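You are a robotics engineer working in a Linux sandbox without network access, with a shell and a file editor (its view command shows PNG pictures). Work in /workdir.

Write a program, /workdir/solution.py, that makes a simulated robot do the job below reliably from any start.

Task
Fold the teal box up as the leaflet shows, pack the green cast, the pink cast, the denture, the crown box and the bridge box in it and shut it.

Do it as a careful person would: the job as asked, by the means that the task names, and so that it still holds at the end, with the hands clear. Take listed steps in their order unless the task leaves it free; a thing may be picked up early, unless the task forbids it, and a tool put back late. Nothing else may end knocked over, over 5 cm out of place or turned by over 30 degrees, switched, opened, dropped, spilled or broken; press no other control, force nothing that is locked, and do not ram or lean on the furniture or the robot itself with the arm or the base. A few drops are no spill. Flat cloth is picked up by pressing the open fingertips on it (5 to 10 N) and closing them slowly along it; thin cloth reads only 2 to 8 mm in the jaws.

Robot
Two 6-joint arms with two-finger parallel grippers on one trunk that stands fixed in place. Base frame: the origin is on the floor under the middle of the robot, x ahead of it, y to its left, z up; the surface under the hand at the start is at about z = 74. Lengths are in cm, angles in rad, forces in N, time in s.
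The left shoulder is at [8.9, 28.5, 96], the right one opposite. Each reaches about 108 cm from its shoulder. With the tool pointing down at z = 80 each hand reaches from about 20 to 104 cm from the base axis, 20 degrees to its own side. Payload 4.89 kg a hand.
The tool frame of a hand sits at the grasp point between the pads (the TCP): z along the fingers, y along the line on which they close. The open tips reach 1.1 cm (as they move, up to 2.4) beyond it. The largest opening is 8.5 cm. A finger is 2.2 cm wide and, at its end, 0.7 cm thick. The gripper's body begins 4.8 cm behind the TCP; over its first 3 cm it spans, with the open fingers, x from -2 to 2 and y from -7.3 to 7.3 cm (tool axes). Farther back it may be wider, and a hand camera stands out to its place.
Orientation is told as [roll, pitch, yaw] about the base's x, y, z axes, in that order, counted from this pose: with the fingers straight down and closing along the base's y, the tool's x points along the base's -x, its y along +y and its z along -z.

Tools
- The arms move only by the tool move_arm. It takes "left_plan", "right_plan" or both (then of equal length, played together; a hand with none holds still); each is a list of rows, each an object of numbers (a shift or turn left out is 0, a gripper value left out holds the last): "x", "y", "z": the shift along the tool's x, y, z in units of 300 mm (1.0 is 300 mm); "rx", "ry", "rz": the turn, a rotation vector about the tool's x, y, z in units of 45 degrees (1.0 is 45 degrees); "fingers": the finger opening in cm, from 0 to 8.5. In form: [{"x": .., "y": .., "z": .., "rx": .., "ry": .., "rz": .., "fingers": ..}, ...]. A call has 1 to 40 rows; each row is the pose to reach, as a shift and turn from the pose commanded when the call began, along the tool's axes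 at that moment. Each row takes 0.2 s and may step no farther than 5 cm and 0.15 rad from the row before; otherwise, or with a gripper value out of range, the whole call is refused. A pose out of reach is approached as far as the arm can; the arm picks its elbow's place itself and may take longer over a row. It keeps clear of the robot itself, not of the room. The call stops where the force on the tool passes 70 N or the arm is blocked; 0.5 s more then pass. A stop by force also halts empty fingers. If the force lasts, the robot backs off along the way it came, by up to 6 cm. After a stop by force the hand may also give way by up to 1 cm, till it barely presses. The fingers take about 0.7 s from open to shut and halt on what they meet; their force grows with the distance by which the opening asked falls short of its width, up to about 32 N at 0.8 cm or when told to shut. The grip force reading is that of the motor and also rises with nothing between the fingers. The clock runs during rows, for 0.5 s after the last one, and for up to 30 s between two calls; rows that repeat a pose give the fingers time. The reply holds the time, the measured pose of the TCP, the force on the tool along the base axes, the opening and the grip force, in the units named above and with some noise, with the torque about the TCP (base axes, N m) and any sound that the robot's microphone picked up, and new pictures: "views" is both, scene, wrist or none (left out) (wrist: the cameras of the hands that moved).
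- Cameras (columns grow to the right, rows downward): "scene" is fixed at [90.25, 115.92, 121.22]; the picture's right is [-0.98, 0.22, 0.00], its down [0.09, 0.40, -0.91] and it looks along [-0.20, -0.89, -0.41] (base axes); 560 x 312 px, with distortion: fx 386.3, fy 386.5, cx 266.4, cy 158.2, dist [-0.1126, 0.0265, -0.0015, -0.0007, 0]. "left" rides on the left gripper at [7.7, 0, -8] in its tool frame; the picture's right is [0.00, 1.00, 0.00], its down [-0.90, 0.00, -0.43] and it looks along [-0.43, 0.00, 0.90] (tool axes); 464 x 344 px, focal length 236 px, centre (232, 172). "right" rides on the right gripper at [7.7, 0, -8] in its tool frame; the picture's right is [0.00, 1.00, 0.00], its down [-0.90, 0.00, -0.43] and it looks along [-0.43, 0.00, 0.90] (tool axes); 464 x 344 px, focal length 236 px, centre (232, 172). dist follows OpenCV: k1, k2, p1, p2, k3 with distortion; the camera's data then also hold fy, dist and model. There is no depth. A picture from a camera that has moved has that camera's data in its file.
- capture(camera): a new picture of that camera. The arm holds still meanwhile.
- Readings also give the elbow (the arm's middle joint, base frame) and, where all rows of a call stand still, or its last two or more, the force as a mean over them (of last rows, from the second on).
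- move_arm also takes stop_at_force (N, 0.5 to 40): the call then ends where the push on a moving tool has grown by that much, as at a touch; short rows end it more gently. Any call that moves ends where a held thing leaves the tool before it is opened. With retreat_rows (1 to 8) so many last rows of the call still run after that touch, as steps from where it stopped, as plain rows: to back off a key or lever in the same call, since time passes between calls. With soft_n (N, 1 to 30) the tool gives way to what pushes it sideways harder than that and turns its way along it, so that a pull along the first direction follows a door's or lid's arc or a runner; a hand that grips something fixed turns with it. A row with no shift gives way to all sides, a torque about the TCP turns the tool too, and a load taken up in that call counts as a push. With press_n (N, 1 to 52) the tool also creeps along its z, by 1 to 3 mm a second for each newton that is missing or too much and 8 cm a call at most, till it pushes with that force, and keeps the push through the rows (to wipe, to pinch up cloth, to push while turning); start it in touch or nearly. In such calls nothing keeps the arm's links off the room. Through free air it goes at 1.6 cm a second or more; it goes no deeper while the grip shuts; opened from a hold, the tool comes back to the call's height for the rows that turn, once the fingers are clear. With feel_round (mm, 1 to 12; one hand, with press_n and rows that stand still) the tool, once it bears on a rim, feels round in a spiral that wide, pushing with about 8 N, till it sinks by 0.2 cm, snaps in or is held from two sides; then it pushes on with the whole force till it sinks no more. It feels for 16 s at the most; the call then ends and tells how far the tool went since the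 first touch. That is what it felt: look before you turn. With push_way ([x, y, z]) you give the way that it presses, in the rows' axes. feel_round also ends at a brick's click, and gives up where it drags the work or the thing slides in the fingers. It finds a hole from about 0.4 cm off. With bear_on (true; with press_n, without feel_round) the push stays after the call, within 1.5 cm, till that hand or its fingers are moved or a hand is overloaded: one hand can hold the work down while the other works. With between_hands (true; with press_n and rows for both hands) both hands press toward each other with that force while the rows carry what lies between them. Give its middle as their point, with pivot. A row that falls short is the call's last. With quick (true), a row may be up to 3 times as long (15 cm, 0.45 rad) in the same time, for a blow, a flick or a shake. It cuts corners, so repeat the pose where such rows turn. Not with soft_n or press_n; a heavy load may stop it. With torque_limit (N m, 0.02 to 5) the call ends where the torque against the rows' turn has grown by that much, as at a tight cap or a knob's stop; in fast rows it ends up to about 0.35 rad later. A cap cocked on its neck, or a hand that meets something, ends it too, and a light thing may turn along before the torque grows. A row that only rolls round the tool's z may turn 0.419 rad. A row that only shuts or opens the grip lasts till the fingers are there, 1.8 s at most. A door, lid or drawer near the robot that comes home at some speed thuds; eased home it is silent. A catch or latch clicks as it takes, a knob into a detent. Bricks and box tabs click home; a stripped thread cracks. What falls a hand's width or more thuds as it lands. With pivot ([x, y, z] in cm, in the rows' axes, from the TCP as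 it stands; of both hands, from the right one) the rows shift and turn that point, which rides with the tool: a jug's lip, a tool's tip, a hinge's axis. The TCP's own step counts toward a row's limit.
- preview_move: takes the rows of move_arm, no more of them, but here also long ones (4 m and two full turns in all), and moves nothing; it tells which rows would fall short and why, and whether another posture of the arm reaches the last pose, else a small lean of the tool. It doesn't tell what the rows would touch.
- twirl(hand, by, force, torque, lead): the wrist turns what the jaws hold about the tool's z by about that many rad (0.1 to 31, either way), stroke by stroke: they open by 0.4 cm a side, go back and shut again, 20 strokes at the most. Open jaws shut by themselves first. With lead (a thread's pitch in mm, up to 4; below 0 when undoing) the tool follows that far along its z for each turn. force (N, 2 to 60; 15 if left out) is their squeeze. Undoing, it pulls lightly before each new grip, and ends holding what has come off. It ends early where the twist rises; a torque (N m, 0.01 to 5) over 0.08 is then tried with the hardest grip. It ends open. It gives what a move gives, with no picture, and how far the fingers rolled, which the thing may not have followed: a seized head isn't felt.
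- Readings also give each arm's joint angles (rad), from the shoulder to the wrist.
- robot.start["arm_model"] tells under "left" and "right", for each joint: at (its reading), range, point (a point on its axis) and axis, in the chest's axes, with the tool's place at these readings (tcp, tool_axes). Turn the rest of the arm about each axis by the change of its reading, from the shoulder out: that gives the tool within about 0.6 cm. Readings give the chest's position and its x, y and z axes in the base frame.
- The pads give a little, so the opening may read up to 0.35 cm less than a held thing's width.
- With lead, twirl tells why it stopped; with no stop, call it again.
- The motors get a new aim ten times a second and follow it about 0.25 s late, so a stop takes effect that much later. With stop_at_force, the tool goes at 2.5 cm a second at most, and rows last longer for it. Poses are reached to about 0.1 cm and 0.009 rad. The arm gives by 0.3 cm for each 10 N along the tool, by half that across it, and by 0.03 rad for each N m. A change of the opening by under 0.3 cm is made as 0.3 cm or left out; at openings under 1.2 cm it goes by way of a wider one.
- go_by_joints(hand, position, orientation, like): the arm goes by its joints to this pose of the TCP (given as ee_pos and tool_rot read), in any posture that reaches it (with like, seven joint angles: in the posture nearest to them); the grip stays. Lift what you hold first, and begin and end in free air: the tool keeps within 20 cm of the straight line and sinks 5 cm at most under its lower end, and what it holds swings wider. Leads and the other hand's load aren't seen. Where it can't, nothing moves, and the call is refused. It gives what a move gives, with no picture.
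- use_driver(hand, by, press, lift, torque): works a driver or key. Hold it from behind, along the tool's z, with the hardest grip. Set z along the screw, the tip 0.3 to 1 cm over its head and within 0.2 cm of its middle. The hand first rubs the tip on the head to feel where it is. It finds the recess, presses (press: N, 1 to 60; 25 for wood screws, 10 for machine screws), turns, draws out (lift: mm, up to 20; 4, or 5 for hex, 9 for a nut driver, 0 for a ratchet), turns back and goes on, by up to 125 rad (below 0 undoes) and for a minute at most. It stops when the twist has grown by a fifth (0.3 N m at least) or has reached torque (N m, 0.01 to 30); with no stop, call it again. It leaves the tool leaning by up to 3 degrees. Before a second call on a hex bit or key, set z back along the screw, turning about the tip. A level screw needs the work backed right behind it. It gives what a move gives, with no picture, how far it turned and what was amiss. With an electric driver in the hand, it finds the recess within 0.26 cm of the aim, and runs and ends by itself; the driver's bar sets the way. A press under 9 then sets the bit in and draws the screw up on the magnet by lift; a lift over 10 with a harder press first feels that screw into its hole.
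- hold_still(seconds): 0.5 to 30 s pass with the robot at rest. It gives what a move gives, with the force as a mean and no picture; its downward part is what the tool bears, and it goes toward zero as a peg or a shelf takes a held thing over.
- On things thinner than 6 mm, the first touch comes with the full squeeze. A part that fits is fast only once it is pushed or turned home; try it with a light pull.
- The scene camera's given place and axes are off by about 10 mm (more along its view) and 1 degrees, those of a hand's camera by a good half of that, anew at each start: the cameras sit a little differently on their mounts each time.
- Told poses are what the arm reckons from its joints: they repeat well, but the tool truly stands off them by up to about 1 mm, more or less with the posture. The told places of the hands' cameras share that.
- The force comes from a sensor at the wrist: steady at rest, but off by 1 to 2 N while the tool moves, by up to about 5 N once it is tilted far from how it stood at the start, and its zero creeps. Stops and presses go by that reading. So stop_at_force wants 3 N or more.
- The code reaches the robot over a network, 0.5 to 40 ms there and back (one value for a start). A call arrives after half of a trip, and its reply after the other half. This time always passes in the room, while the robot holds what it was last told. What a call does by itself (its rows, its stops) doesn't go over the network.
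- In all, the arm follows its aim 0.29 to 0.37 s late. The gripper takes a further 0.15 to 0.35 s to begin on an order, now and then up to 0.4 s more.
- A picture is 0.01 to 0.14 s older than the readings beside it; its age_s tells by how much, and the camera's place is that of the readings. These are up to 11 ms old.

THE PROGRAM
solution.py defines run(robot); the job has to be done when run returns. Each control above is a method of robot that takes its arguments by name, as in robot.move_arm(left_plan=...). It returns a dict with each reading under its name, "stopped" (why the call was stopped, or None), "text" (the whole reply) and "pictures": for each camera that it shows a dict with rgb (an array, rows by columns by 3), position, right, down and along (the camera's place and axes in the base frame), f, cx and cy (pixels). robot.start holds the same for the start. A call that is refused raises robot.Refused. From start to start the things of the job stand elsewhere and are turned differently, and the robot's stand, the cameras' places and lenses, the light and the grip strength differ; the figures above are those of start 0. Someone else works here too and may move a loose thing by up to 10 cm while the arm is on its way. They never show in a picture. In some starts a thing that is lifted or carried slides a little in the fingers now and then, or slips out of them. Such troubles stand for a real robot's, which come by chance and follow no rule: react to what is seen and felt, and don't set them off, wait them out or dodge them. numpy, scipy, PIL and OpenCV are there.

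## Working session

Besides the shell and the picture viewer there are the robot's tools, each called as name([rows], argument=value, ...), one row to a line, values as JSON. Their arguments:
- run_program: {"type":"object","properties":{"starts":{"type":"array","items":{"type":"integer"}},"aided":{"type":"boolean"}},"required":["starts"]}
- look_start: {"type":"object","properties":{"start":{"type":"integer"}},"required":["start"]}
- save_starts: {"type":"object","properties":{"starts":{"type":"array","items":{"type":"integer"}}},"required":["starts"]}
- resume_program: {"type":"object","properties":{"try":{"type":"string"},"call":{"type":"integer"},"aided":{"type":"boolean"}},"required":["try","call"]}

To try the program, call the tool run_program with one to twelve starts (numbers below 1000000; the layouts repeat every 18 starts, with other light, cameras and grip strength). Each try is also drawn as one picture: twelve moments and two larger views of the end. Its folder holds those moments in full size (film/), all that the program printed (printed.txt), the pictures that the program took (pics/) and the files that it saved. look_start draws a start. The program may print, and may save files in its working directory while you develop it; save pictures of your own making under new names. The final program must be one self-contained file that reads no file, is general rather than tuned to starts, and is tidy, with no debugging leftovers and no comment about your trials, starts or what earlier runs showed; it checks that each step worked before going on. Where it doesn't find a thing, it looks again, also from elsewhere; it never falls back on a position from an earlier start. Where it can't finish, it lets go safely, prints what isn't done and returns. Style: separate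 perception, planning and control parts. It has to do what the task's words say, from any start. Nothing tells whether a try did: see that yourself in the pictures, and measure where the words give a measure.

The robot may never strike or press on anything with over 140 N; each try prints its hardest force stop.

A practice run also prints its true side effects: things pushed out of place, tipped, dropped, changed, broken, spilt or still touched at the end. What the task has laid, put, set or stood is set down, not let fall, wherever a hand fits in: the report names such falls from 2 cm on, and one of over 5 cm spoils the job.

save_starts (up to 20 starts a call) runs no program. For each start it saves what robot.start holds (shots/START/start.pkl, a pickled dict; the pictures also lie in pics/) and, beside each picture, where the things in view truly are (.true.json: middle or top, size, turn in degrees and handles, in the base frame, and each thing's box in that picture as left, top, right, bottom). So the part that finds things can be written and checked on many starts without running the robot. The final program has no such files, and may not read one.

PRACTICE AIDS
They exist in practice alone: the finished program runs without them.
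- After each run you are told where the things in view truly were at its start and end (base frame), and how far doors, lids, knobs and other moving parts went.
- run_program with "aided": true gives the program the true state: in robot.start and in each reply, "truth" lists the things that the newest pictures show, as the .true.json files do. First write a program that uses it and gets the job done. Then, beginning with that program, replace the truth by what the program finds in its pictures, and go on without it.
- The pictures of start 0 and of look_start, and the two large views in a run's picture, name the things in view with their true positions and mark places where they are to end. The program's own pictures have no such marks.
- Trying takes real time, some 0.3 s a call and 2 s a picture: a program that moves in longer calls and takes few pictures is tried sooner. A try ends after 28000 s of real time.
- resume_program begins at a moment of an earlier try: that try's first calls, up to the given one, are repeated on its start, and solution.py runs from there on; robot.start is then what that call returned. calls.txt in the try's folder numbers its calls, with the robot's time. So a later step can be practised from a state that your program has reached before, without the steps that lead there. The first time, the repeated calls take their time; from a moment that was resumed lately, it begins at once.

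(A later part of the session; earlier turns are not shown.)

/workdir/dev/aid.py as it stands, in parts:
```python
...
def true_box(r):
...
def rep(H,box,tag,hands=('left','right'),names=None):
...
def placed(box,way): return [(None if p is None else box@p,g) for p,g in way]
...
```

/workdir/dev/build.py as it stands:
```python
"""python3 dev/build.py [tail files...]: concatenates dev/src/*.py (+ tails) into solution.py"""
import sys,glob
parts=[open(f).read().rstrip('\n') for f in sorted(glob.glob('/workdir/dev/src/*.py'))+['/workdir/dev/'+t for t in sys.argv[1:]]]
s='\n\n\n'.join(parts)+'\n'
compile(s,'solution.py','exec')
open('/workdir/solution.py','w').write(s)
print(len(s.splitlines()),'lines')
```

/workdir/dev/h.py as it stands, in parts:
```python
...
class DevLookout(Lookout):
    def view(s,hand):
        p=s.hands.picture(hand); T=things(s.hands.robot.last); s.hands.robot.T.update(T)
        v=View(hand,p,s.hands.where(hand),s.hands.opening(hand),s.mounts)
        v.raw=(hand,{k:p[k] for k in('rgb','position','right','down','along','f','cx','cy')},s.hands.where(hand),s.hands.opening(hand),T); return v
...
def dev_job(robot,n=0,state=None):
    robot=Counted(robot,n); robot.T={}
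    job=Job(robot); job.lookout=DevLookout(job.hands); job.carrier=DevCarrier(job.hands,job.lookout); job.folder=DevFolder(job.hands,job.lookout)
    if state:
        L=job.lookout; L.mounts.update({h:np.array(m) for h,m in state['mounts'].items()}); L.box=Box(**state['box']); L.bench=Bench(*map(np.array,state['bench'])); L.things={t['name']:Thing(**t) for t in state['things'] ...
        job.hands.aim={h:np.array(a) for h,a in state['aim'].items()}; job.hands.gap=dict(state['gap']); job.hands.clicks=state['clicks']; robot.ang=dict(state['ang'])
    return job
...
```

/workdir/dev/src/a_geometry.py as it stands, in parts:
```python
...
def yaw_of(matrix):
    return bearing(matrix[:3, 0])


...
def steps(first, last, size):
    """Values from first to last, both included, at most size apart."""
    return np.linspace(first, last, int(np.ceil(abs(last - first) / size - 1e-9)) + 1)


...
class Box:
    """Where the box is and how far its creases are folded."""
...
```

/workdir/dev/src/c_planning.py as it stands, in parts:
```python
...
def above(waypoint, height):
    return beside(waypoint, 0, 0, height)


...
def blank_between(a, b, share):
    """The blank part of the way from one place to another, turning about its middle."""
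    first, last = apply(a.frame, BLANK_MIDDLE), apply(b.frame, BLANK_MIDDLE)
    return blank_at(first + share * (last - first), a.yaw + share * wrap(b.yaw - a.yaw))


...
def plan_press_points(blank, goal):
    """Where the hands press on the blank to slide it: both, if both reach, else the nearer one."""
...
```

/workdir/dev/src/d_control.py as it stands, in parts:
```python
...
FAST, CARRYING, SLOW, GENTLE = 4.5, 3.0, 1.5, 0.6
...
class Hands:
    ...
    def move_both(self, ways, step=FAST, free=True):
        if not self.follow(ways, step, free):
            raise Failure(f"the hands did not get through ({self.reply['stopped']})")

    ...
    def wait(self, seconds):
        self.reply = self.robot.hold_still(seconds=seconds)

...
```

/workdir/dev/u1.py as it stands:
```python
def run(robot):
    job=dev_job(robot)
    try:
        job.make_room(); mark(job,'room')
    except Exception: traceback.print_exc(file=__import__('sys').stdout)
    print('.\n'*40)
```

```bash
cd /workdir; python3 dev/build.py aid.py h.py u1.py
```

```text
2119 lines
```

run_program(starts=[0,2,3,6], aided=true)

```text
start 0: the program ran to its end; ended at 356 s after 183 calls; force stops 0; side effects: none; picture: runs/040_start0/film.png
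truly, at the start (base frame, cm): teal box middle [70.1, 18.4, 74.1], turned -26.0 degrees; green cast middle [87.8, 61.0, 75.3], turned 139.0 degrees; teal box inside top [70.2, 18.5, 74.3], turned -26.0 degrees; pink cast middle [102.7, 57.6, 75.3], turned 34.0 degrees; denture middle [52.0, -7.0, 75.0], turned -132.0 degrees; crown box middle [71.9, -9.0, 75.1], turned -21.0 degrees; bridge box middle [44.0, 12.1, 75.1], turned -93.0 degrees; teal box left back ear middle [63.7, 33.5, 74.1], turned to 0.0 degrees (shut 90.0, open 0.0); teal box left side middle [59.0, 23.9, 74.1], turned to 0.0 degrees (shut 90.0, open 0.0); teal box inner wall middle [62.5, 3.1, 74.1], turned to -0.0 degrees (shut 90.0, open 0.0); teal box left lid wing middle [69.5, 42.8, 74.1], turned to 0.0 degrees (shut 90.0, open 0.0); teal box wall top middle [63.9, 5.8, 74.1], turned to -0.0 degrees (shut 90.0, open 0.0); teal box front wall middle [65.2, 8.6, 74.1], turned to -0.0 degrees (shut 90.0, open 0.0); teal box left front ear middle [54.2, 14.2, 74.1], turned to -0.0 degrees (shut 90.0, open 0.0); teal box back wall middle [74.9, 28.2, 74.1], turned to -0.0 degrees (shut 90.0, open 0.0); teal box right front ear middle [76.4, 3.2, 74.1], turned to -0.0 degrees (shut 90.0, open 0.0)
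truly, at the end (base frame, cm): teal box middle [51.8, 4.7, 74.2], turned -60.0 degrees; green cast middle [53.9, -22.2, 75.3], turned 44.0 degrees; teal box inside top [51.9, 4.8, 74.3], turned -60.0 degrees; pink cast middle [66.1, -18.2, 75.3], turned -31.0 degrees; denture middle [85.0, -21.1, 75.0], turned 116.0 degrees; crown box middle [76.9, -30.0, 75.1], turned -62.0 degrees; bridge box middle [69.0, -37.0, 75.1], turned -151.0 degrees; teal box right side middle [57.9, -6.1, 74.1], turned to -0.0 degrees (shut 90.0, open 0.0); teal box right front ear middle [48.6, -11.4, 74.2], turned to 0.0 degrees (shut 90.0, open 0.0); teal box right back ear middle [67.3, -0.8, 74.2], turned to 0.0 degrees (shut 90.0, open 0.0); teal box front wall middle [42.3, -0.7, 74.2], turned to 0.0 degrees (shut 90.0, open 0.0); teal box back wall middle [61.3, 10.1, 74.2], turned to -0.0 degrees (shut 90.0, open 0.0); teal box wall top middle [39.6, -2.2, 74.2], turned to 0.0 degrees (shut 90.0, open 0.0); teal box right lid wing middle [76.2, 5.5, 74.2], turned to 0.0 degrees (shut 90.0, open 0.0); teal box inner wall middle [37.0, -3.7, 74.2], turned to 0.0 degrees (shut 90.0, open 0.0); teal box lid middle [70.3, 15.2, 74.1], turned to 0.0 degrees (shut 90.0, open 0.0)
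truly, parts that move: teal box left back ear turns from 90 (shut) to 0 (open) degrees: 0 at the start, 0 to 0 on the way, 0 at the end; teal box left side turns from 90 (shut) to 0 (open) degrees: 0 at the start, 0 to 0 on the way, -0 at the end; teal box inner wall turns from 90 (shut) to 0 (open) degrees: -0 at the start, -0 to -0 on the way, 0 at the end; teal box left lid wing turns from 90 (shut) to 0 (open) degrees: 0 at the start, 0 to 0.1 on the way, 0.1 at the end; teal box wall top turns from 90 (shut) to 0 (open) degrees: -0 at the start, -0 to -0 on the way, 0 at the end; teal box front wall turns from 90 (shut) to 0 (open) degrees: -0 at the start, -0 to -0 on the way, 0 at the end; teal box left front ear turns from 90 (shut) to 0 (open) degrees: -0 at the start, -0 to -0 on the way, 0 at the end; teal box back wall turns from 90 (shut) to 0 (open) degrees: -0 at the start, -0 to -0 on the way, -0 at the end
ow's line, as far along as the tool got
[104 t=223]   down -0.04
[107 t=227] spot crown box 1v true 76.9,-30.0,74.0,-62 tilt 0 err 0.03,0.04,0 m0.07
   expected [ 70.1  18.4 -26.3] ['left'] [110 t=234] blank box 70.1,18.4,-26.3 err -0.10,-0.01,0.1 | true  | seen 
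   expected [ 55.    2.1 -26.3] ['left'] [116 t=246] blank box 58.9,7.1,-27.8 err -0.14,-0.10,0.0 | true  | seen 
   expected [ 58.7   7.1 -27.7] ['left', 'right'] [119 t=250] blank box 58.9,7.1,-27.8 err -0.07,0.01,0.2 | true  | seen 
   expected [ 55.    2.1 -26.3] ['left', 'right'] [126 t=260] blank box 55.4,2.8,-27.7 err -0.11,-0.04,0.3 | true  | seen 
   expected [ 55.3   2.8 -27.4] ['left', 'right'] [129 t=262] blank box 55.4,2.8,-27.6 err -0.04,0.06,0.1 | true  | seen 
   expected [ 52.   5. -62.] ['left', 'right'] [136 t=272] blank box 52.2,3.6,-52.8 err -0.08,-0.05,0.2 | true  | seen 
   expected [ 52.1   3.6 -52.6] ['left', 'right'] [139 t=274] blank box 52.2,3.6,-52.8 err -0.09,-0.02,0.2 | true  | seen 
   expected [ 52.   5. -62.] ['left', 'right'] [146 t=285] blank box 51.8,4.4,-58.9 err -0.15,-0.04,0.2 | true  | seen 
   expected [ 51.7   4.5 -58.7] ['left', 'right'] [149 t=286] blank box 51.8,4.4,-58.9 err -0.05,-0.00,0.2 | true  | seen 
   expected [ 52.   5. -62.] ['left', 'right'] [156 t=297] blank box 51.8,4.7,-60.3 err -0.06,-0.04,0.1 | true  | seen 
[159 t=304] spot green cast 1v true 87.8,61.0,74.0,139 tilt 0 err -0.16,0.21,0 m0.08
[163 t=310]   taken l gap 4.99 intool [-0.3  -0.01  2.1 ] yaw -0 tilt 0
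[166 t=321]   carried l gap 4.99 intool [-0.29  0.06  2.04] yaw -0 tilt 0
   STOPPED 167 stopped in row 2 (left hand): the force on the tool changed by as much as was asked; the commanded pose now lies on the row's line, as far along as the tool got
[167 t=322]   down -0.03
[170 t=326] spot green cast 1v true 53.9,-22.2,74.0,44 tilt 0 err 0.09,0.16,1 m0.09
[173 t=338] spot pink cast 1v true 102.7,57.6,74.0,34 tilt 0 err 0.16,0.09,-1 m0.09
[177 t=344]   taken l gap 5.67 intool [-0.04  0.12  1.74] yaw 20 tilt 0
[179 t=351]   carried l gap 5.67 intool [-0.09  0.1   1.68] yaw 21 tilt 0
   STOPPED 180 stopped in row 2 (left hand): the force on the tool changed by as much as was asked; the commanded pose now lies on the row's line, as far along as the tool got
[180 t=353]   down 0.05
[183 t=356] spot pink cast 1v true 66.1,-18.2,74.0,-31 tilt 0 err 0.05,-0.25,-0 m0.09
[183 t=356] ==== MARK room 03:54:39
.
.
.
.
.
.
.
.
.
.
.
.
.
.
.
.
.
.
.
.
.
.
.
.
.
.
.
.
.
.
.
.
.
.
.
.
.
.
.
.

start 2: the program ran to its end; ended at 324 s after 193 calls; force stops 0; side effects: none; picture: runs/040_start2/film.png
truly, at the start (base frame, cm): teal box middle [81.5, 36.2, 74.1], turned 167.0 degrees; green cast middle [107.4, 47.9, 75.3], turned 115.0 degrees; teal box inside top [81.4, 36.0, 74.3], turned 167.0 degrees; pink cast middle [101.0, 66.1, 75.3], turned -6.0 degrees; denture middle [59.1, 0.6, 75.0], turned 17.0 degrees; crown box middle [80.6, -10.5, 75.1], turned 133.0 degrees; bridge box middle [43.9, 4.3, 75.1], turned 37.0 degrees; teal box lid flap middle [74.4, 5.7, 74.1], turned to 0.0 degrees (shut 90.0, open 0.0); teal box right front ear middle [71.8, 49.5, 74.1], turned to -0.0 degrees (shut 90.0, open 0.0); teal box right side middle [69.4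, 39.0, 74.1], turned to 0.0 degrees (shut 90.0, open 0.0); teal box right lid wing middle [65.5, 17.6, 74.1], turned to 0.0 degrees (shut 90.0, open 0.0); teal box right back ear middle [66.9, 28.5, 74.1], turned to 0.0 degrees (shut 90.0, open 0.0); teal box lid middle [76.6, 15.4, 74.1], turned to 0.0 degrees (shut 90.0, open 0.0)
truly, at the end (base frame, cm): teal box middle [51.6, 4.0, 74.2], turned -62.0 degrees; green cast middle [68.8, -17.8, 75.3], turned 67.0 degrees; teal box inside top [51.7, 4.1, 74.3], turned -62.0 degrees; pink cast middle [56.1, -22.3, 75.3], turned -72.0 degrees; denture middle [69.3, -36.8, 75.0], turned 117.0 degrees; crown box middle [77.0, -28.9, 75.1], turned 120.0 degrees; bridge box middle [85.0, -21.1, 75.1], turned 31.0 degrees; teal box right side middle [57.4, -6.9, 74.1], turned to -0.0 degrees (shut 90.0, open 0.0); teal box right back ear middle [66.9, -1.9, 74.2], turned to 0.0 degrees (shut 90.0, open 0.0); teal box right front ear middle [47.9, -12.0, 74.2], turned to 0.1 degrees (shut 90.0, open 0.0); teal box back wall middle [61.2, 9.2, 74.2], turned to -0.0 degrees (shut 90.0, open 0.0); teal box right lid wing middle [76.0, 4.2, 74.2], turned to 0.1 degrees (shut 90.0, open 0.0); teal box front wall middle [41.9, -1.1, 74.2], turned to 0.0 degrees (shut 90.0, open 0.0); teal box wall top middle [39.2, -2.6, 74.2], turned to 0.1 degrees (shut 90.0, open 0.0); teal box inner wall middle [36.5, -4.0, 74.2], turned to 0.0 degrees (shut 90.0, open 0.0); teal box lid middle [70.4, 14.0, 74.1], turned to 0.0 degrees (shut 90.0, open 0.0)
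truly, parts that move: teal box lid flap turns from 90 (shut) to 0 (open) degrees: 0 at the start, 0 to 0.1 on the way, 0.1 at the end; teal box right front ear turns from 90 (shut) to 0 (open) degrees: -0 at the start, -0 to 0.1 on the way, 0.1 at the end; teal box right side turns from 90 (shut) to 0 (open) degrees: 0 at the start, 0 to 0 on the way, -0 at the end; teal box right lid wing turns from 90 (shut) to 0 (open) degrees: 0 at the start, 0 to 0.1 on the way, 0.1 at the end; teal box right back ear turns from 90 (shut) to 0 (open) degrees: 0 at the start, 0 to 0 on the way, 0 at the end; teal box lid turns from 90 (shut) to 0 (open) degrees: 0 at the start, 0 to 0 on the way, 0 at the end; teal box back wall turns from 90 (shut) to 0 (open) degrees: -0 at the start, -0 to -0 on the way, -0 at the end; teal box front wall turns from 90 (shut) to 0 (open) degrees: -0 at the start, -0 to -0 on the way, 0 at the end
ed [ 47.5   9.9 255.3] ['left', 'right'] [116 t=202] blank box 47.2,12.1,-120.6 err 0.07,-0.13,-0.1 | true  | seen 
   expected [ 47.1  12.1 239.3] ['left', 'right'] [119 t=204] blank box 47.2,12.1,-120.6 err 0.04,-0.14,-0.1 | true  | seen 
   expected [ 47.1   8.1 269.6] ['left', 'right'] [126 t=214] blank box 46.3,9.4,-100.6 err 0.02,-0.13,-0.1 | true  | seen 
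   expected [ 46.2   9.4 259.3] ['left', 'right'] [129 t=216] blank box 46.3,9.4,-100.6 err -0.03,-0.18,-0.0 | true  | seen 
   expected [ 49.   4. 300.] ['left', 'right'] [136 t=227] blank box 46.1,5.8,-78.4 err -0.05,-0.11,-0.1 | true  | seen 
   expected [ 45.9   5.8 281.5] ['left', 'right'] [139 t=229] blank box 46.1,5.8,-78.4 err -0.06,-0.18,-0.1 | true  | seen 
   expected [ 49.   4. 300.] ['left', 'right'] [146 t=240] blank box 47.5,4.6,-67.5 err -0.07,-0.15,-0.1 | true  | seen 
   expected [ 47.3   4.6 292.5] ['left', 'right'] [149 t=241] blank box 47.5,4.5,-67.4 err -0.11,-0.14,-0.1 | true  | seen 
   expected [ 52.   4. 300.] ['left', 'right'] [156 t=251] blank box 50.8,4.2,-63.4 err -0.10,-0.11,-0.2 | true  | seen 
   expected [ 50.7   4.2 296.4] ['left', 'right'] [159 t=252] blank box 50.8,4.2,-63.5 err -0.11,-0.10,-0.1 | true  | seen 
   expected [ 52.   4. 300.] ['left', 'right'] [166 t=263] blank box 51.6,4.0,-61.9 err -0.09,-0.10,0.1 | true  | seen 
[169 t=275] spot pink cast 1v true 101.0,66.1,74.0,-6 tilt 0 err -0.23,0.10,0 m0.10
[173 t=280]   taken l gap 6.12 intool [-0.06  0.19  1.68] yaw -15 tilt 0
[176 t=291]   carried l gap 6.09 intool [-0.04  0.2   1.65] yaw -14 tilt 0
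   STOPPED 177 stopped in row 2 (left hand): the force on the tool changed by as much as was asked; the commanded pose now lies on the row's line, as far along as the tool got
[177 t=293]   down 0.04
[180 t=296] spot pink cast 1v true 56.1,-22.3,74.0,-72 tilt 0 err -0.17,0.18,-2 m0.10
[182 t=302] spot green cast 1v true 107.4,47.9,74.0,115 tilt 0 err -0.22,0.10,-1 m0.06
[186 t=308]   taken l gap 6.43 intool [-0.05 -0.67  1.9 ] yaw 117 tilt 0
[189 t=319]   carried l gap 6.43 intool [ 0.02 -0.68  1.94] yaw 117 tilt 0
   STOPPED 190 stopped in row 2 (left hand): the force on the tool changed by as much as was asked; the commanded pose now lies on the row's line, as far along as the tool got
[190 t=320]   down 0.10
[193 t=324] spot green cast 1v true 68.8,-17.8,74.0,67 tilt 0 err -0.06,0.15,0 m0.07
[193 t=324] ==== MARK room 03:54:34
.
.
.
.
.
.
.
.
.
.
.
.
.
.
.
.
.
.
.
.
.
.
.
.
.
.
.
.
.
.
.
.
.
.
.
.
.
.
.
.

start 3: the program ran to its end; ended at 236 s after 125 calls; force stops 0; side effects: none; picture: runs/040_start3/film.png
truly, at the start (base frame, cm): teal box middle [78.9, 26.2, 74.1], turned -40.0 degrees; green cast middle [110.9, 46.4, 75.3], turned 27.0 degrees; teal box inside top [79.0, 26.3, 74.3], turned -40.0 degrees; pink cast middle [104.7, 57.2, 75.3], turned -163.0 degrees; denture middle [59.4, -16.8, 75.0], turned 34.0 degrees; crown box middle [47.0, -1.3, 75.1], turned -102.0 degrees; bridge box middle [51.7, 16.2, 75.1], turned -173.0 degrees; teal box left side middle [69.3, 34.1, 74.1], turned to 0.0 degrees (shut 90.0, open 0.0); teal box left back ear middle [76.2, 42.4, 74.1], turned to 0.0 degrees (shut 90.0, open 0.0); teal box left front ear middle [62.5, 25.8, 74.1], turned to -0.0 degrees (shut 90.0, open 0.0);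 teal box left lid wing middle [84.0, 50.1, 74.1], turned to 0.0 degrees (shut 90.0, open 0.0); teal box inner wall middle [68.0, 13.0, 74.1], turned to -0.0 degrees (shut 90.0, open 0.0); teal box wall top middle [69.9, 15.4, 74.1], turned to -0.0 degrees (shut 90.0, open 0.0); teal box back wall middle [85.8, 34.6, 74.1], turned to -0.0 degrees (shut 90.0, open 0.0); teal box front wall middle [71.9, 17.7, 74.1], turned to -0.0 degrees (shut 90.0, open 0.0)
truly, at the end (base frame, cm): teal box middle [53.2, -0.3, 74.2], turned -61.0 degrees; green cast middle [72.9, -19.2, 75.3], turned -24.0 degrees; teal box inside top [53.4, -0.2, 74.3], turned -61.0 degrees; pink cast middle [58.0, -26.9, 75.3], turned 134.0 degrees; denture middle [68.5, -24.8, 75.0], turned 118.0 degrees; crown box middle [79.1, -28.1, 75.1], turned -150.0 degrees; bridge box middle [70.2, -36.0, 75.1], turned -149.0 degrees; teal box right side middle [59.3, -11.1, 74.1], turned to -0.0 degrees (shut 90.0, open 0.0); teal box right back ear middle [68.7, -5.9, 74.2], turned to 0.0 degrees (shut 90.0, open 0.0); teal box right front ear middle [49.9, -16.4, 74.2], turned to 0.0 degrees (shut 90.0, open 0.0); teal box back wall middle [62.8, 5.0, 74.2], turned to -0.0 degrees (shut 90.0, open 0.0); teal box right lid wing middle [77.7, 0.4, 74.2], turned to 0.0 degrees (shut 90.0, open 0.0); teal box front wall middle [43.7, -5.7, 74.2], turned to 0.0 degrees (shut 90.0, open 0.0); teal box lid middle [71.8, 10.1, 74.1], turned to -0.0 degrees (shut 90.0, open 0.0); teal box wall top middle [41.0, -7.2, 74.2], turned to 0.0 degrees (shut 90.0, open 0.0); teal box inner wall middle [38.4, -8.7, 74.2], turned to 0.0 degrees (shut 90.0, open 0.0)
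truly, parts that move: teal box left side turns from 90 (shut) to 0 (open) degrees: 0 at the start, 0 to 0 on the way, 0 at the end; teal box left back ear turns from 90 (shut) to 0 (open) degrees: 0 at the start, 0 to 0 on the way, -0 at the end; teal box left front ear turns from 90 (shut) to 0 (open) degrees: -0 at the start, -0 to -0 on the way, 0 at the end; teal box left lid wing turns from 90 (shut) to 0 (open) degrees: 0 at the start, 0 to 0 on the way, 0 at the end; teal box inner wall turns from 90 (shut) to 0 (open) degrees: -0 at the start, -0 to -0 on the way, 0 at the end; teal box wall top turns from 90 (shut) to 0 (open) degrees: -0 at the start, -0 to -0 on the way, 0 at the end; teal box back wall turns from 90 (shut) to 0 (open) degrees: -0 at the start, -0 to -0 on the way, -0 at the end; teal box front wall turns from 90 (shut) to 0 (open) degrees: -0 at the start, -0 to -0 on the way, 0 at the end
intool [-1.74  0.08  1.73] yaw -91 tilt 0
[55 t=109]   carried r gap 6.24 intool [-1.73 -0.02  1.79] yaw -90 tilt 0
   STOPPED 56 stopped in row 2 (right hand): the force on the tool changed by as much as was asked; the commanded pose now lies on the row's line, as far along as the tool got
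[56 t=111]   down -0.02
[59 t=115] spot denture 1v true 68.5,-24.8,74.0,118 tilt 0 err -0.50,-0.26,0 m0.24
   expected [ 78.9  26.3 -39.6] ['left'] [62 t=121] blank box 78.9,26.2,-39.6 err -0.11,0.17,0.2 | true  | seen 
   expected [ 57.6   3.2 -39.6] ['left'] [68 t=136] blank box 62.8,10.3,-41.7 err -0.13,0.13,0.2 | true  | seen 
   expected [ 62.8  10.5 -41.5] ['left', 'right'] [71 t=140] blank box 62.8,10.3,-41.5 err -0.13,0.14,0.0 | true  | seen 
   expected [ 57.6   3.2 -39.6] ['left', 'right'] [78 t=150] blank box 58.0,4.0,-40.8 err -0.11,0.11,0.1 | true  | seen 
   expected [ 58.    4.2 -40.7] ['left', 'right'] [81 t=152] blank box 58.0,4.0,-40.7 err -0.10,0.15,0.1 | true  | seen 
   expected [ 56.   5. -60.] ['left', 'right'] [88 t=162] blank box 56.0,4.4,-56.3 err -0.12,0.11,0.1 | true  | seen 
   expected [ 56.    4.5 -56.3] ['left', 'right'] [91 t=163] blank box 56.0,4.4,-56.4 err -0.11,0.13,0.1 | true  | seen 
   expected [ 53.  -1. -60.] ['left', 'right'] [98 t=174] blank box 53.2,-0.3,-60.7 err -0.12,0.12,0.2 | true  | seen 
[101 t=185] spot pink cast 1v true 104.7,57.2,74.0,-163 tilt 0 err 0.19,0.17,1 m0.08
[105 t=191]   taken l gap 5.97 intool [-0.4  -0.04  1.47] yaw -167 tilt 0
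[108 t=202]   carried l gap 5.97 intool [-0.38 -0.02  1.51] yaw -167 tilt 0
   STOPPED 109 stopped in row 2 (left hand): the force on the tool changed by as much as was asked; the commanded pose now lies on the row's line, as far along as the tool got
[109 t=203]   down 0.09
[112 t=207] spot pink cast 1v true 58.0,-26.9,74.0,134 tilt 0 err 0.24,0.03,1 m0.09
[114 t=213] spot green cast 1v true 110.9,46.4,74.0,27 tilt 0 err 0.28,0.07,0 m0.08
[118 t=219]   taken l gap 5.75 intool [-0.05  0.21  1.82] yaw 25 tilt 0
[121 t=230]   carried l gap 5.72 intool [-0.08  0.17  1.85] yaw 25 tilt 0
   STOPPED 122 stopped in row 3 (left hand): the force on the tool changed by as much as was asked; the commanded pose now lies on the row's line, as far along as the tool got
[122 t=233]   down 0.05
[125 t=236] spot green cast 1v true 72.9,-19.2,74.0,-24 tilt 0 err 0.24,-0.11,-2 m0.09
[125 t=236] ==== MARK room 03:52:40
.
.
.
.
.
.
.
.
.
.
.
.
.
.
.
.
.
.
.
.
.
.
.
.
.
.
.
.
.
.
.
.
.
.
.
.
.
.
.
.

start 6: the program ran to its end; ended at 277 s after 178 calls; force stops 0; side effects: none; picture: runs/040_start6/film.png
truly, at the start (base frame, cm): teal box middle [83.1, 30.0, 74.1], turned 148.0 degrees; green cast middle [111.5, 49.6, 75.3], turned 36.0 degrees; teal box inside top [83.1, 29.9, 74.3], turned 148.0 degrees; pink cast middle [106.8, 60.3, 75.3], turned 71.0 degrees; denture middle [64.3, -11.4, 75.0], turned 49.0 degrees; crown box middle [45.4, 8.5, 75.1], turned 133.0 degrees; bridge box middle [48.6, -0.4, 75.1], turned 35.0 degrees; teal box lid flap middle [66.8, 3.4, 74.1], turned to 0.0 degrees (shut 90.0, open 0.0); teal box right side middle [72.6, 36.5, 74.1], turned to 0.0 degrees (shut 90.0, open 0.0); teal box right back ear middle [66.9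, 27.4, 74.1], turned to 0.0 degrees (shut 90.0, open 0.0); teal box lid middle [72.0, 11.9, 74.1], turned to 0.0 degrees (shut 90.0, open 0.0); teal box right front ear middle [78.2, 45.7, 74.1], turned to -0.0 degrees (shut 90.0, open 0.0); teal box right lid wing middle [62.2, 17.5, 74.1], turned to 0.0 degrees (shut 90.0, open 0.0); teal box left lid wing middle [81.4, 5.6, 74.1], turned to 0.0 degrees (shut 90.0, open 0.0)
truly, at the end (base frame, cm): teal box middle [52.0, 0.3, 74.2], turned -64.0 degrees; green cast middle [111.5, 49.6, 75.3], turned 36.0 degrees; teal box inside top [52.1, 0.3, 74.3], turned -64.0 degrees; pink cast middle [106.8, 60.3, 75.3], turned 71.0 degrees; denture middle [80.4, -30.8, 75.0], turned 122.0 degrees; crown box middle [85.2, -21.2, 75.1], turned 34.0 degrees; bridge box middle [70.3, -35.9, 75.1], turned 35.0 degrees; teal box right side middle [57.5, -10.9, 74.1], turned to -0.0 degrees (shut 90.0, open 0.0); teal box left back ear middle [56.2, 16.1, 74.1], turned to -0.0 degrees (shut 90.0, open 0.0); teal box left side middle [46.5, 11.4, 74.2], turned to 0.0 degrees (shut 90.0, open 0.0); teal box back wall middle [61.8, 5.1, 74.2], turned to -0.0 degrees (shut 90.0, open 0.0); teal box right back ear middle [67.1, -6.1, 74.2], turned to 0.0 degrees (shut 90.0, open 0.0); teal box right front ear middle [47.8, -15.6, 74.2], turned to 0.0 degrees (shut 90.0, open 0.0); teal box left lid wing middle [66.5, 20.0, 74.2], turned to 0.1 degrees (shut 90.0, open 0.0); teal box lid middle [71.1, 9.7, 74.1], turned to -0.0 degrees (shut 90.0, open 0.0); teal box front wall middle [42.2, -4.6, 74.2], turned to 0.0 degrees (shut 90.0, open 0.0)
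truly, parts that move: teal box lid flap turns from 90 (shut) to 0 (open) degrees: 0 at the start, 0 to 0 on the way, 0 at the end; teal box right side turns from 90 (shut) to 0 (open) degrees: 0 at the start, 0 to 0 on the way, -0 at the end; teal box right back ear turns from 90 (shut) to 0 (open) degrees: 0 at the start, 0 to 0 on the way, 0 at the end; teal box lid turns from 90 (shut) to 0 (open) degrees: 0 at the start, 0 to 0 on the way, -0 at the end; teal box right front ear turns from 90 (shut) to 0 (open) degrees: -0 at the start, -0 to -0 on the way, 0 at the end; teal box right lid wing turns from 90 (shut) to 0 (open) degrees: 0 at the start, 0 to 0.1 on the way, 0.1 at the end; teal box left lid wing turns from 90 (shut) to 0 (open) degrees: 0 at the start, 0 to 0.1 on the way, 0.1 at the end; teal box front wall turns from 90 (shut) to 0 (open) degrees: -0 at the start, -0 to -0 on the way, 0 at the end
0.2,-158.8 err 0.02,-0.13,0.0 | true  | seen 
   expected [ 53.6  10.3 201.2] ['left', 'right'] [101 t=178] blank box 53.7,10.2,-158.8 err -0.02,-0.07,-0.2 | true  | seen 
   expected [ 51.7   7.7 235.5] ['left', 'right'] [108 t=189] blank box 51.5,9.0,-134.9 err -0.03,-0.07,0.0 | true  | seen 
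   expected [ 51.5   9.  225.1] ['left', 'right'] [111 t=191] blank box 51.5,9.0,-134.9 err -0.05,-0.07,-0.2 | true  | seen 
   expected [ 51.2   4.7 264.5] ['left', 'right'] [118 t=202] blank box 49.6,5.9,-109.9 err -0.05,-0.09,-0.2 | true  | seen 
   expected [ 49.5   6.  249.9] ['left', 'right'] [121 t=204] blank box 49.6,5.9,-109.8 err -0.13,-0.09,-0.3 | true  | seen 
   expected [ 51.    2.9 277. ] ['left', 'right'] [128 t=215] blank box 49.4,3.9,-93.9 err -0.09,-0.10,-0.1 | true  | seen 
   expected [ 49.3   3.9 265.9] ['left', 'right'] [131 t=217] blank box 49.4,3.8,-93.8 err -0.13,-0.00,0.1 | true  | seen 
   expected [ 54.  -0. 304.] ['left', 'right'] [138 t=228] blank box 49.9,1.1,-75.6 err -0.10,-0.06,0.0 | true  | seen 
   expected [ 49.8   1.2 284.4] ['left', 'right'] [141 t=230] blank box 49.9,1.1,-75.5 err -0.19,0.03,0.1 | true  | seen 
   expected [ 54.  -0. 304.] ['left', 'right'] [148 t=240] blank box 51.3,0.4,-67.4 err -0.10,-0.00,0.0 | true  | seen 
   expected [ 51.3   0.5 292.6] ['left', 'right'] [151 t=242] blank box 51.3,0.4,-67.3 err -0.17,0.07,0.1 | true  | seen 
   expected [ 54.  -0. 304.] ['left', 'right'] [158 t=252] blank box 51.9,0.3,-64.5 err -0.13,0.04,0.1 | true  | seen 
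   expected [ 51.8   0.4 295.5] ['left', 'right'] [161 t=254] blank box 51.9,0.3,-64.6 err -0.15,0.09,0.2 | true  | seen 
   expected [ 54.  -0. 304.] ['left', 'right'] [168 t=264] blank box 51.9,0.3,-64.3 err -0.12,0.08,0.1 | true  | seen 
   expected [ 51.9   0.4 295.8] ['left', 'right'] [171 t=266] blank box 51.9,0.3,-64.4 err -0.15,0.11,0.2 | true  | seen 
   expected [ 54.  -0. 304.] ['left', 'right'] [178 t=276] blank box 52.0,0.3,-63.7 err -0.13,0.07,0.0 | true  | seen 
Traceback (most recent call last):
  File "solution.py", line 2117, in run
    job.make_room(); mark(job,'room')
    ~~~~~~~~~~~~~^^
  File "solution.py", line 1982, in make_room
    slider.slide(place, slack)
    ~~~~~~~~~~~~^^^^^^^^^^^^^^
  File "solution.py", line 1677, in slide
    raise Failure("the blank could not be slid to the work place")
<run_path>.Failure: the blank could not be slid to the work place
.
.
.
.
.
.
.
.
.
.
.
.
.
.
.
.
.
.
.
.
.
.
.
.
.
.
.
.
.
.
.
.
.
.
.
.
.
.
.
.
```

```bash
cd /workdir; for s in 0 3; do echo == $s; grep -v '^\.$' runs/040_start$s/printed.txt | grep -v STOPPED | cut -c1-170 | head -42; done
```

```text
== 0
[23 t=42] calib box 70.1,18.4,-26.3 err 0.01,0.01,-0.0 | true  | seen 
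   mounts [-0.09 -0.27 -0.47 -0.66  0.32  0.27] [-0.01  0.5  -0.32  0.3   0.19 -0.22]
[23 t=42] spot green cast 10v true 87.8,61.0,74.0,139 tilt 0 err 0.13,0.13,-1 m0.19
[23 t=42] spot pink cast 10v true 102.7,57.6,74.0,34 tilt 0 err 0.11,0.14,-1 m0.28
[23 t=42] spot denture 10v true 52.0,-7.0,74.0,-132 tilt 0 err -0.08,0.03,0 m0.28
[23 t=42] spot crown box 10v true 71.9,-9.0,74.0,-21 tilt 0 err 0.10,-0.02,-2 m0.17
[23 t=42] spot bridge box 10v true 44.0,12.1,74.0,-93 tilt 0 err -0.00,0.06,0 m0.13
[25 t=49] spot bridge box 1v true 44.0,12.1,74.0,-93 tilt 0 err 0.05,-0.03,0 m0.09
[29 t=56]   taken r gap 3.80 intool [ 0.03 -0.02  2.28] yaw 0 tilt 0
[31 t=63]   carried r gap 3.80 intool [0.01 0.05 2.3 ] yaw -0 tilt 0
[32 t=65]   down 0.00
[35 t=68] spot bridge box 1v true 69.0,-37.0,74.0,-151 tilt 0 err 0.04,-0.02,-0 m0.09
[37 t=72] spot denture 1v true 52.0,-7.0,74.0,-132 tilt 0 err 0.84,-0.72,116 m0.45
[39 t=79] spot denture 1v true 52.0,-7.0,74.0,-132 tilt 0 err 0.84,-0.80,-114 m0.47
[41 t=85] spot denture 1v true 52.0,-7.0,74.0,-132 tilt 0 err 20.56,-1.02,-8 m0.34
[43 t=88] spot denture 1v true 52.0,-7.0,74.0,-132 tilt 0 NOT FOUND
[45 t=90] spot denture 1v true 52.0,-7.0,74.0,-132 tilt 0 NOT FOUND
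[47 t=93] spot denture 1v true 52.0,-7.0,74.0,-132 tilt 0 err 0.34,-0.21,-2 m0.23
[49 t=96] spot denture 1v true 52.0,-7.0,74.0,-132 tilt 0 err 0.60,0.34,-4 m0.45
[51 t=101] spot denture 1v true 52.0,-7.0,74.0,-132 tilt 0 err 0.34,-0.41,2 m0.24
[53 t=106] spot denture 1v true 52.0,-7.0,74.0,-132 tilt 0 err 0.84,-0.69,117 m0.44
[55 t=112] spot denture 1v true 52.0,-7.0,74.0,-132 tilt 0 err 0.81,-0.85,-116 m0.46
[57 t=118] spot denture 1v true 52.0,-7.0,74.0,-132 tilt 0 err 20.20,-1.83,6 m0.18
[59 t=121] spot denture 1v true 52.0,-7.0,74.0,-132 tilt 0 NOT FOUND
[61 t=123] spot denture 1v true 52.0,-7.0,74.0,-132 tilt 0 NOT FOUND
[63 t=126] spot denture 1v true 52.0,-7.0,74.0,-132 tilt 0 err 0.34,-0.15,0 m0.22
[65 t=129] spot denture 1v true 52.0,-7.0,74.0,-132 tilt 0 err 0.56,0.34,-3 m0.43
[67 t=134] spot denture 1v true 52.0,-7.0,74.0,-132 tilt 0 err 0.35,-0.39,2 m0.24
[69 t=139] spot denture 1v true 52.0,-7.0,74.0,-132 tilt 0 err 0.84,-0.74,117 m0.45
[71 t=145] spot denture 1v true 52.0,-7.0,74.0,-132 tilt 0 err -0.22,-0.69,8 m0.45
[73 t=152] spot denture 1v true 52.0,-7.0,74.0,-132 tilt 0 err 0.85,-0.67,117 m0.45
[75 t=159] spot denture 1v true 52.0,-7.0,74.0,-132 tilt 0 err -0.24,-0.72,8 m0.46
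[77 t=166] spot denture 1v true 52.0,-7.0,74.0,-132 tilt 0 err 0.86,-0.71,117 m0.45
[79 t=173] spot denture 1v true 52.0,-7.0,74.0,-132 tilt 0 err 0.86,-0.83,-116 m0.45
[81 t=179] spot denture 1v true 52.0,-7.0,74.0,-132 tilt 0 err 20.18,-1.83,6 m0.19
[83 t=182] spot denture 1v true 52.0,-7.0,74.0,-132 tilt 0 err 1.05,0.29,2 m0.46
[85 t=186] spot denture 1v true 52.0,-7.0,74.0,-132 tilt 0 err -0.04,-0.11,0 m0.08
[89 t=192]   taken r gap 5.51 intool [-0.06 -0.01  1.48] yaw 0 tilt 0
[91 t=199]   carried r gap 5.51 intool [ 0.01 -0.02  1.57] yaw -0 tilt 0
[92 t=200]   down -0.00
[95 t=204] spot denture 1v true 85.0,-21.1,74.0,116 tilt 0 err -0.85,-0.45,116 m0.44
[97 t=208] spot crown box 1v true 71.9,-9.0,74.0,-21 tilt 0 err 0.08,0.01,0 m0.08
== 3
[23 t=41] calib box 78.9,26.2,-39.6 err -0.07,0.06,-0.0 | true  | seen 
   mounts [ 0.47 -0.61 -0.81 -0.16  0.23 -0.4 ] [-0.1  -0.56  0.48 -0.1  -0.36  0.1 ]
[23 t=41] spot green cast 10v true 110.9,46.4,74.0,27 tilt 0 err 0.09,-0.00,-2 m0.25
[23 t=41] spot pink cast 10v true 104.7,57.2,74.0,-163 tilt 0 err 0.10,0.35,-2 m0.25
[23 t=41] spot denture 10v true 59.4,-16.8,74.0,34 tilt 0 err -0.13,0.12,0 m0.24
[23 t=41] spot crown box 10v true 47.0,-1.3,74.0,-102 tilt 0 err -0.00,-0.02,-2 m0.12
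[23 t=41] spot bridge box 10v true 51.7,16.2,74.0,-173 tilt 0 err 0.05,0.05,-1 m0.14
[25 t=51] spot bridge box 1v true 51.7,16.2,74.0,-173 tilt 0 err -0.14,-0.13,0 m0.10
[29 t=57]   taken r gap 3.81 intool [-0.27 -0.01  2.33] yaw 0 tilt 0
[31 t=64]   carried r gap 3.81 intool [-0.19 -0.07  2.26] yaw 0 tilt 0
[32 t=66]   down 0.02
[35 t=70] spot bridge box 1v true 70.2,-36.0,74.0,-149 tilt 0 err -0.22,-0.04,0 m0.09
[37 t=74] spot crown box 1v true 47.0,-1.3,74.0,-102 tilt 0 err -0.22,-0.09,-2 m0.09
[41 t=80]   taken r gap 4.21 intool [-0.12  0.06  2.23] yaw 90 tilt 0
[43 t=87]   carried r gap 4.21 intool [-0.22  0.    2.22] yaw 90 tilt 0
[44 t=89]   down 0.00
[47 t=93] spot crown box 1v true 79.1,-28.1,74.0,-150 tilt 0 err -0.13,0.04,2 m0.09
[49 t=96] spot denture 1v true 59.4,-16.8,74.0,34 tilt 0 err -0.37,0.38,0 m0.24
[53 t=102]   taken r gap 6.24 intool [-1.74  0.08  1.73] yaw -91 tilt 0
[55 t=109]   carried r gap 6.24 intool [-1.73 -0.02  1.79] yaw -90 tilt 0
[56 t=111]   down -0.02
[59 t=115] spot denture 1v true 68.5,-24.8,74.0,118 tilt 0 err -0.50,-0.26,0 m0.24
   expected [ 78.9  26.3 -39.6] ['left'] [62 t=121] blank box 78.9,26.2,-39.6 err -0.11,0.17,0.2 | true  | seen 
   expected [ 57.6   3.2 -39.6] ['left'] [68 t=136] blank box 62.8,10.3,-41.7 err -0.13,0.13,0.2 | true  | seen 
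   expected [ 62.8  10.5 -41.5] ['left', 'right'] [71 t=140] blank box 62.8,10.3,-41.5 err -0.13,0.14,0.0 | true  | seen 
   expected [ 57.6   3.2 -39.6] ['left', 'right'] [78 t=150] blank box 58.0,4.0,-40.8 err -0.11,0.11,0.1 | true  | seen 
   expected [ 58.    4.2 -40.7] ['left', 'right'] [81 t=152] blank box 58.0,4.0,-40.7 err -0.10,0.15,0.1 | true  | seen 
   expected [ 56.   5. -60.] ['left', 'right'] [88 t=162] blank box 56.0,4.4,-56.3 err -0.12,0.11,0.1 | true  | seen 
   expected [ 56.    4.5 -56.3] ['left', 'right'] [91 t=163] blank box 56.0,4.4,-56.4 err -0.11,0.13,0.1 | true  | seen 
   expected [ 53.  -1. -60.] ['left', 'right'] [98 t=174] blank box 53.2,-0.3,-60.7 err -0.12,0.12,0.2 | true  | seen 
[101 t=185] spot pink cast 1v true 104.7,57.2,74.0,-163 tilt 0 err 0.19,0.17,1 m0.08
[105 t=191]   taken l gap 5.97 intool [-0.4  -0.04  1.47] yaw -167 tilt 0
[108 t=202]   carried l gap 5.97 intool [-0.38 -0.02  1.51] yaw -167 tilt 0
[109 t=203]   down 0.09
[112 t=207] spot pink cast 1v true 58.0,-26.9,74.0,134 tilt 0 err 0.24,0.03,1 m0.09
[114 t=213] spot green cast 1v true 110.9,46.4,74.0,27 tilt 0 err 0.28,0.07,0 m0.08
[118 t=219]   taken l gap 5.75 intool [-0.05  0.21  1.82] yaw 25 tilt 0
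[121 t=230]   carried l gap 5.72 intool [-0.08  0.17  1.85] yaw 25 tilt 0
[122 t=233]   down 0.05
[125 t=236] spot green cast 1v true 72.9,-19.2,74.0,-24 tilt 0 err 0.24,-0.11,-2 m0.09
[125 t=236] ==== MARK room 03:52:40
```

View /workdir/runs/040_start6/film.png

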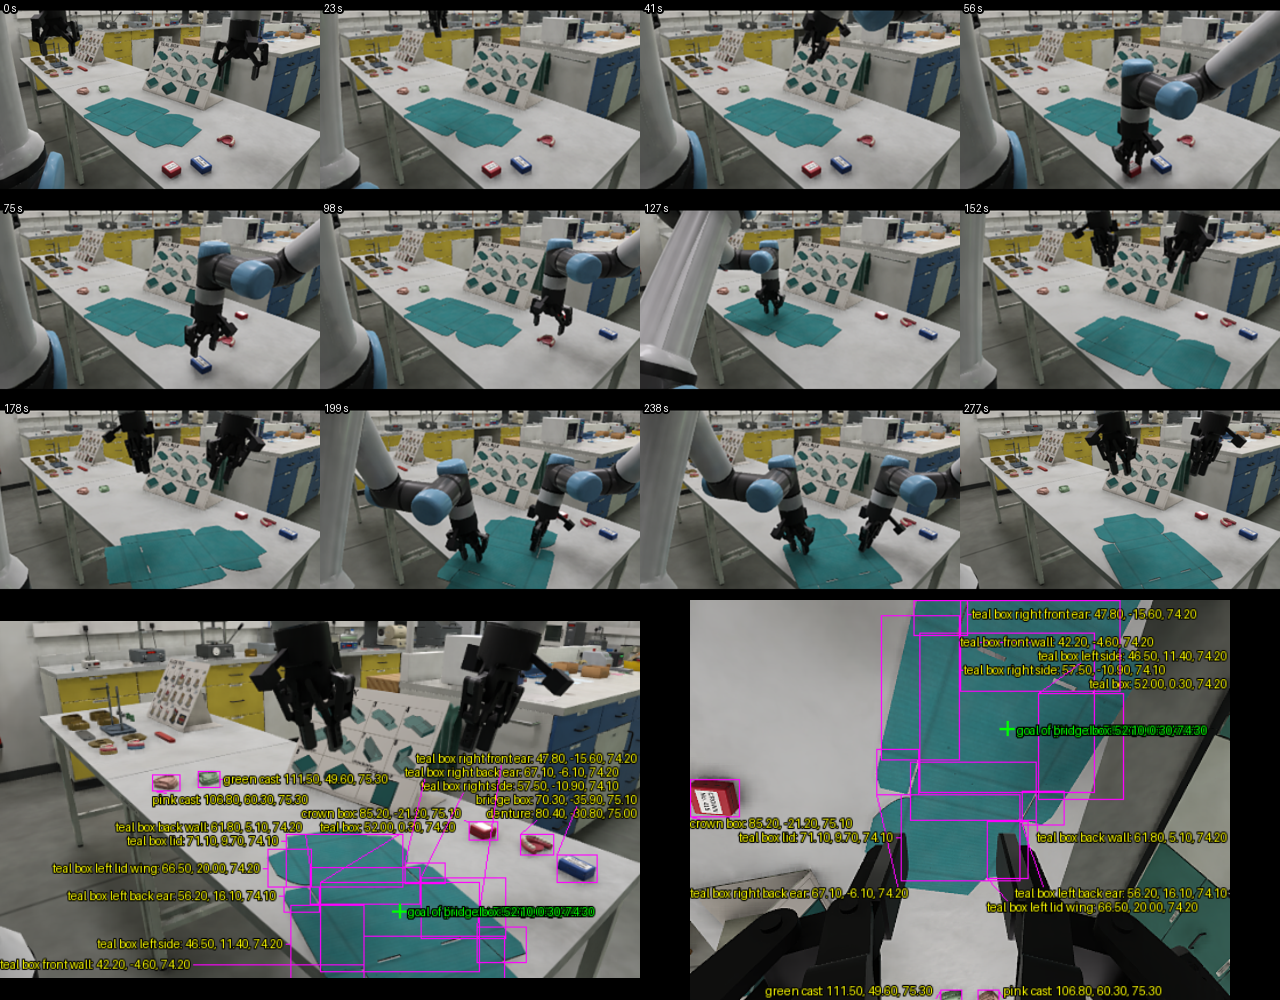

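```bash
cd /workdir; ls runs/040_start6 | head; sed -n 160,178p runs/040_start6/calls.txt | cut -c1-260; cat dev/lib.py; grep -v '^\.$' runs/040_start6/printed.txt | grep -v STOPPED | cut -c1-150 | sed -n 8,36p
```

```text
calls.txt
film
film.png
log.pkl
pics
printed.txt
solution.py
160 253.9 s capture
161 253.9 s capture
162 255.9 s move_arm
163 258.0 s move_arm
164 261.7 s move_arm
165 262.6 s move_arm
166 264.5 s move_arm
167 264.5 s capture
168 264.6 s capture
169 265.9 s move_arm
170 265.9 s capture
171 266.0 s capture
172 267.9 s move_arm
173 270.1 s move_arm
174 273.7 s move_arm
175 274.6 s move_arm
176 276.5 s move_arm
177 276.6 s capture
178 276.6 s capture
import glob,pickle,time,sys
for _f in sorted(glob.glob('/workdir/dev/src/[abc]*.py')): exec(compile(open(_f).read(),_f,'exec'))
np.set_printoptions(suppress=True,linewidth=220,precision=2)
def surveys(): 
    for f in sorted(glob.glob('/workdir/runs/03[89]*/survey.pkl')):
        d=pickle.load(open(f,'rb')); m={h:np.zeros(6) for h in SIDE}
        yield int(f.split('start')[1].split('/')[0]),d,m,[View(h,p,T,8.5,m) for h,p,T in d['shots']]
def err(b,T):
    d=inverse(T)@b.frame; return np.r_[d[:2,3],yaw_of(d)]
def draw(view,box=None,s=2,edges=None):
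    im=cv2.resize(view.rgb.astype(np.uint8)[:,:,::-1],None,fx=s,fy=s,interpolation=cv2.INTER_CUBIC)
    cs,_=cv2.findContours(cv2.resize((~view.clear).astype(np.uint8),None,fx=s,fy=s),0,1); cv2.drawContours(im,cs,-1,(255,0,255),1)
    if box is not None:
        for sh in box_shapes(box,(CARD,)): cv2.polylines(im,[np.round((view.project(sh)+.5)*s*8-4).astype(np.int32)],True,(0,0,255),1,cv2.LINE_AA,3)
        e=find_box_edges(view,box,3)
        for p in e.seen: cv2.circle(im,tuple(np.round((p+.5)*s-.5).astype(int)),1,(0,255,255),-1)
    return im
def sheet(ims,c=3,name='/workdir/v/a.png'):
    ims=list(ims)
    while len(ims)%c: ims.append(ims[0]*0)
    cv2.imwrite(name,np.vstack([np.hstack(ims[i:i+c]) for i in range(0,len(ims),c)]))
[25 t=50] spot crown box 1v true 45.4,8.5,74.0,133 tilt 0 err -0.05,-0.18,0 m0.08
[29 t=56]   taken r gap 4.20 intool [-0.22 -0.03  2.22] yaw -90 tilt 0
[31 t=64]   carried r gap 4.20 intool [-0.18  0.03  2.2 ] yaw -90 tilt 0
[32 t=65]   down -0.05
[35 t=69] spot crown box 1v true 85.2,-21.2,74.0,34 tilt 0 err -0.12,0.01,0 m0.07
[37 t=74] spot bridge box 1v true 48.6,-0.4,74.0,35 tilt 0 err -0.11,-0.07,1 m0.10
[41 t=80]   taken r gap 3.81 intool [-0.2  -0.01  2.34] yaw -179 tilt 0
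[43 t=87]   carried r gap 3.81 intool [-0.24 -0.08  2.35] yaw -179 tilt 0
[44 t=89]   down 0.03
[47 t=92] spot bridge box 1v true 70.3,-35.9,74.0,35 tilt 0 err -0.12,-0.08,1 m0.09
[49 t=97] spot denture 1v true 64.3,-11.4,74.0,49 tilt 0 err -0.30,0.23,0 m0.24
[53 t=103]   taken r gap 6.23 intool [-1.64 -0.05  1.73] yaw -91 tilt 0
[55 t=110]   carried r gap 6.23 intool [-1.69 -0.04  1.78] yaw -90 tilt 0
[56 t=112]   down -0.01
[59 t=116] spot denture 1v true 80.4,-30.8,74.0,122 tilt 0 err -0.41,-0.31,-0 m0.24
   expected [ 83.1  30.1 148.4] ['left'] [62 t=123] blank box 83.1,30.0,148.5 err 0.11,-0.17,-0.1 | true  | seen 
   expected [ 63.2   9.6 148.4] ['left'] [68 t=135] blank box 67.3,15.0,149.0 err 0.08,-0.07,-0.1 | true  | seen 
   expected [ 67.3  15.1 148.9] ['left', 'right'] [71 t=139] blank box 67.3,15.0,149.0 err 0.09,-0.17,-0.1 | true  | seen 
   expected [ 63.2   9.6 148.4] ['left', 'right'] [78 t=150] blank box 63.3,9.6,149.5 err 0.11,-0.11,-0.0 | true  | seen 
   expected [ 63.3   9.8 149.5] ['left', 'right'] [81 t=152] blank box 63.3,9.6,149.5 err 0.09,-0.10,-0.0 | true  | seen 
   expected [ 58.8  10.6 188.1] ['left', 'right'] [88 t=162] blank box 58.7,10.8,175.4 err 0.05,-0.12,-0.0 | true  | seen 
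   expected [ 58.6  10.9 175.4] ['left', 'right'] [91 t=165] blank box 58.7,10.8,175.3 err 0.04,-0.07,-0.0 | true  | seen 
   expected [ 54.4   9.4 218.2] ['left', 'right'] [98 t=176] blank box 53.7,10.2,-158.8 err 0.02,-0.13,0.0 | true  | seen 
   expected [ 53.6  10.3 201.2] ['left', 'right'] [101 t=178] blank box 53.7,10.2,-158.8 err -0.02,-0.07,-0.2 | true  | seen 
   expected [ 51.7   7.7 235.5] ['left', 'right'] [108 t=189] blank box 51.5,9.0,-134.9 err -0.03,-0.07,0.0 | true  | seen 
   expected [ 51.5   9.  225.1] ['left', 'right'] [111 t=191] blank box 51.5,9.0,-134.9 err -0.05,-0.07,-0.2 | true  | seen 
   expected [ 51.2   4.7 264.5] ['left', 'right'] [118 t=202] blank box 49.6,5.9,-109.9 err -0.05,-0.09,-0.2 | true  | seen 
   expected [ 49.5   6.  249.9] ['left', 'right'] [121 t=204] blank box 49.6,5.9,-109.8 err -0.13,-0.09,-0.3 | true  | seen 
   expected [ 51.    2.9 277. ] ['left', 'right'] [128 t=215] blank box 49.4,3.9,-93.9 err -0.09,-0.10,-0.1 | true  | seen 
```

```bash
cd /workdir; cat > dev/u2.py <<'E'
def run(robot):
    job=dev_job(robot,171); H=job.hands; L=job.lookout
    H.wait(.5); L.view('left'); L.view('right'); H.wait(.5)
    for depth,step,goal in((-.4,SLOW,Box(54,0,-56)),(-.9,SLOW,Box(54,0,-56)),(-.9,SLOW,Box(56,8,-76)),(-.9,GENTLE,Box(54,0,-56)),(-.4,GENTLE,Box(56,8,-76))):
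        L.view('left'); F=true_box(H.robot.last); blank=Box(F[0,3],F[1,3],yaw_of(F)); points=plan_press_points(blank,goal)
        print('==',depth,step,np.round([blank.x,blank.y,blank.yaw],1),goal)
        def ways(box,*hs): return {h:placed(box.frame,[above(p,z) for z in hs]) for h,p in points.items()}
        H.move_both(ways(blank,4)); H.move_both(ways(blank,.3),SLOW)
        H.move_both(ways(blank,depth,depth,depth),SLOW,free=False); rep(H,blank.frame,'pressed')
        for a in (0,.33,.66):
            boxes=[blank_between(blank,goal,s) for s in steps(a,a+.34,.07)]
            H.move_both({h:[ways(b,depth)[h][0] for b in boxes] for h in points},step,free=False); rep(H,boxes[-1].frame,'moved')
        H.move_both(ways(goal,1),SLOW); H.move_both(ways(goal,20))
    print('.\n'*40)
E
python3 dev/build.py aid.py h.py u2.py
```

```text
2127 lines
```

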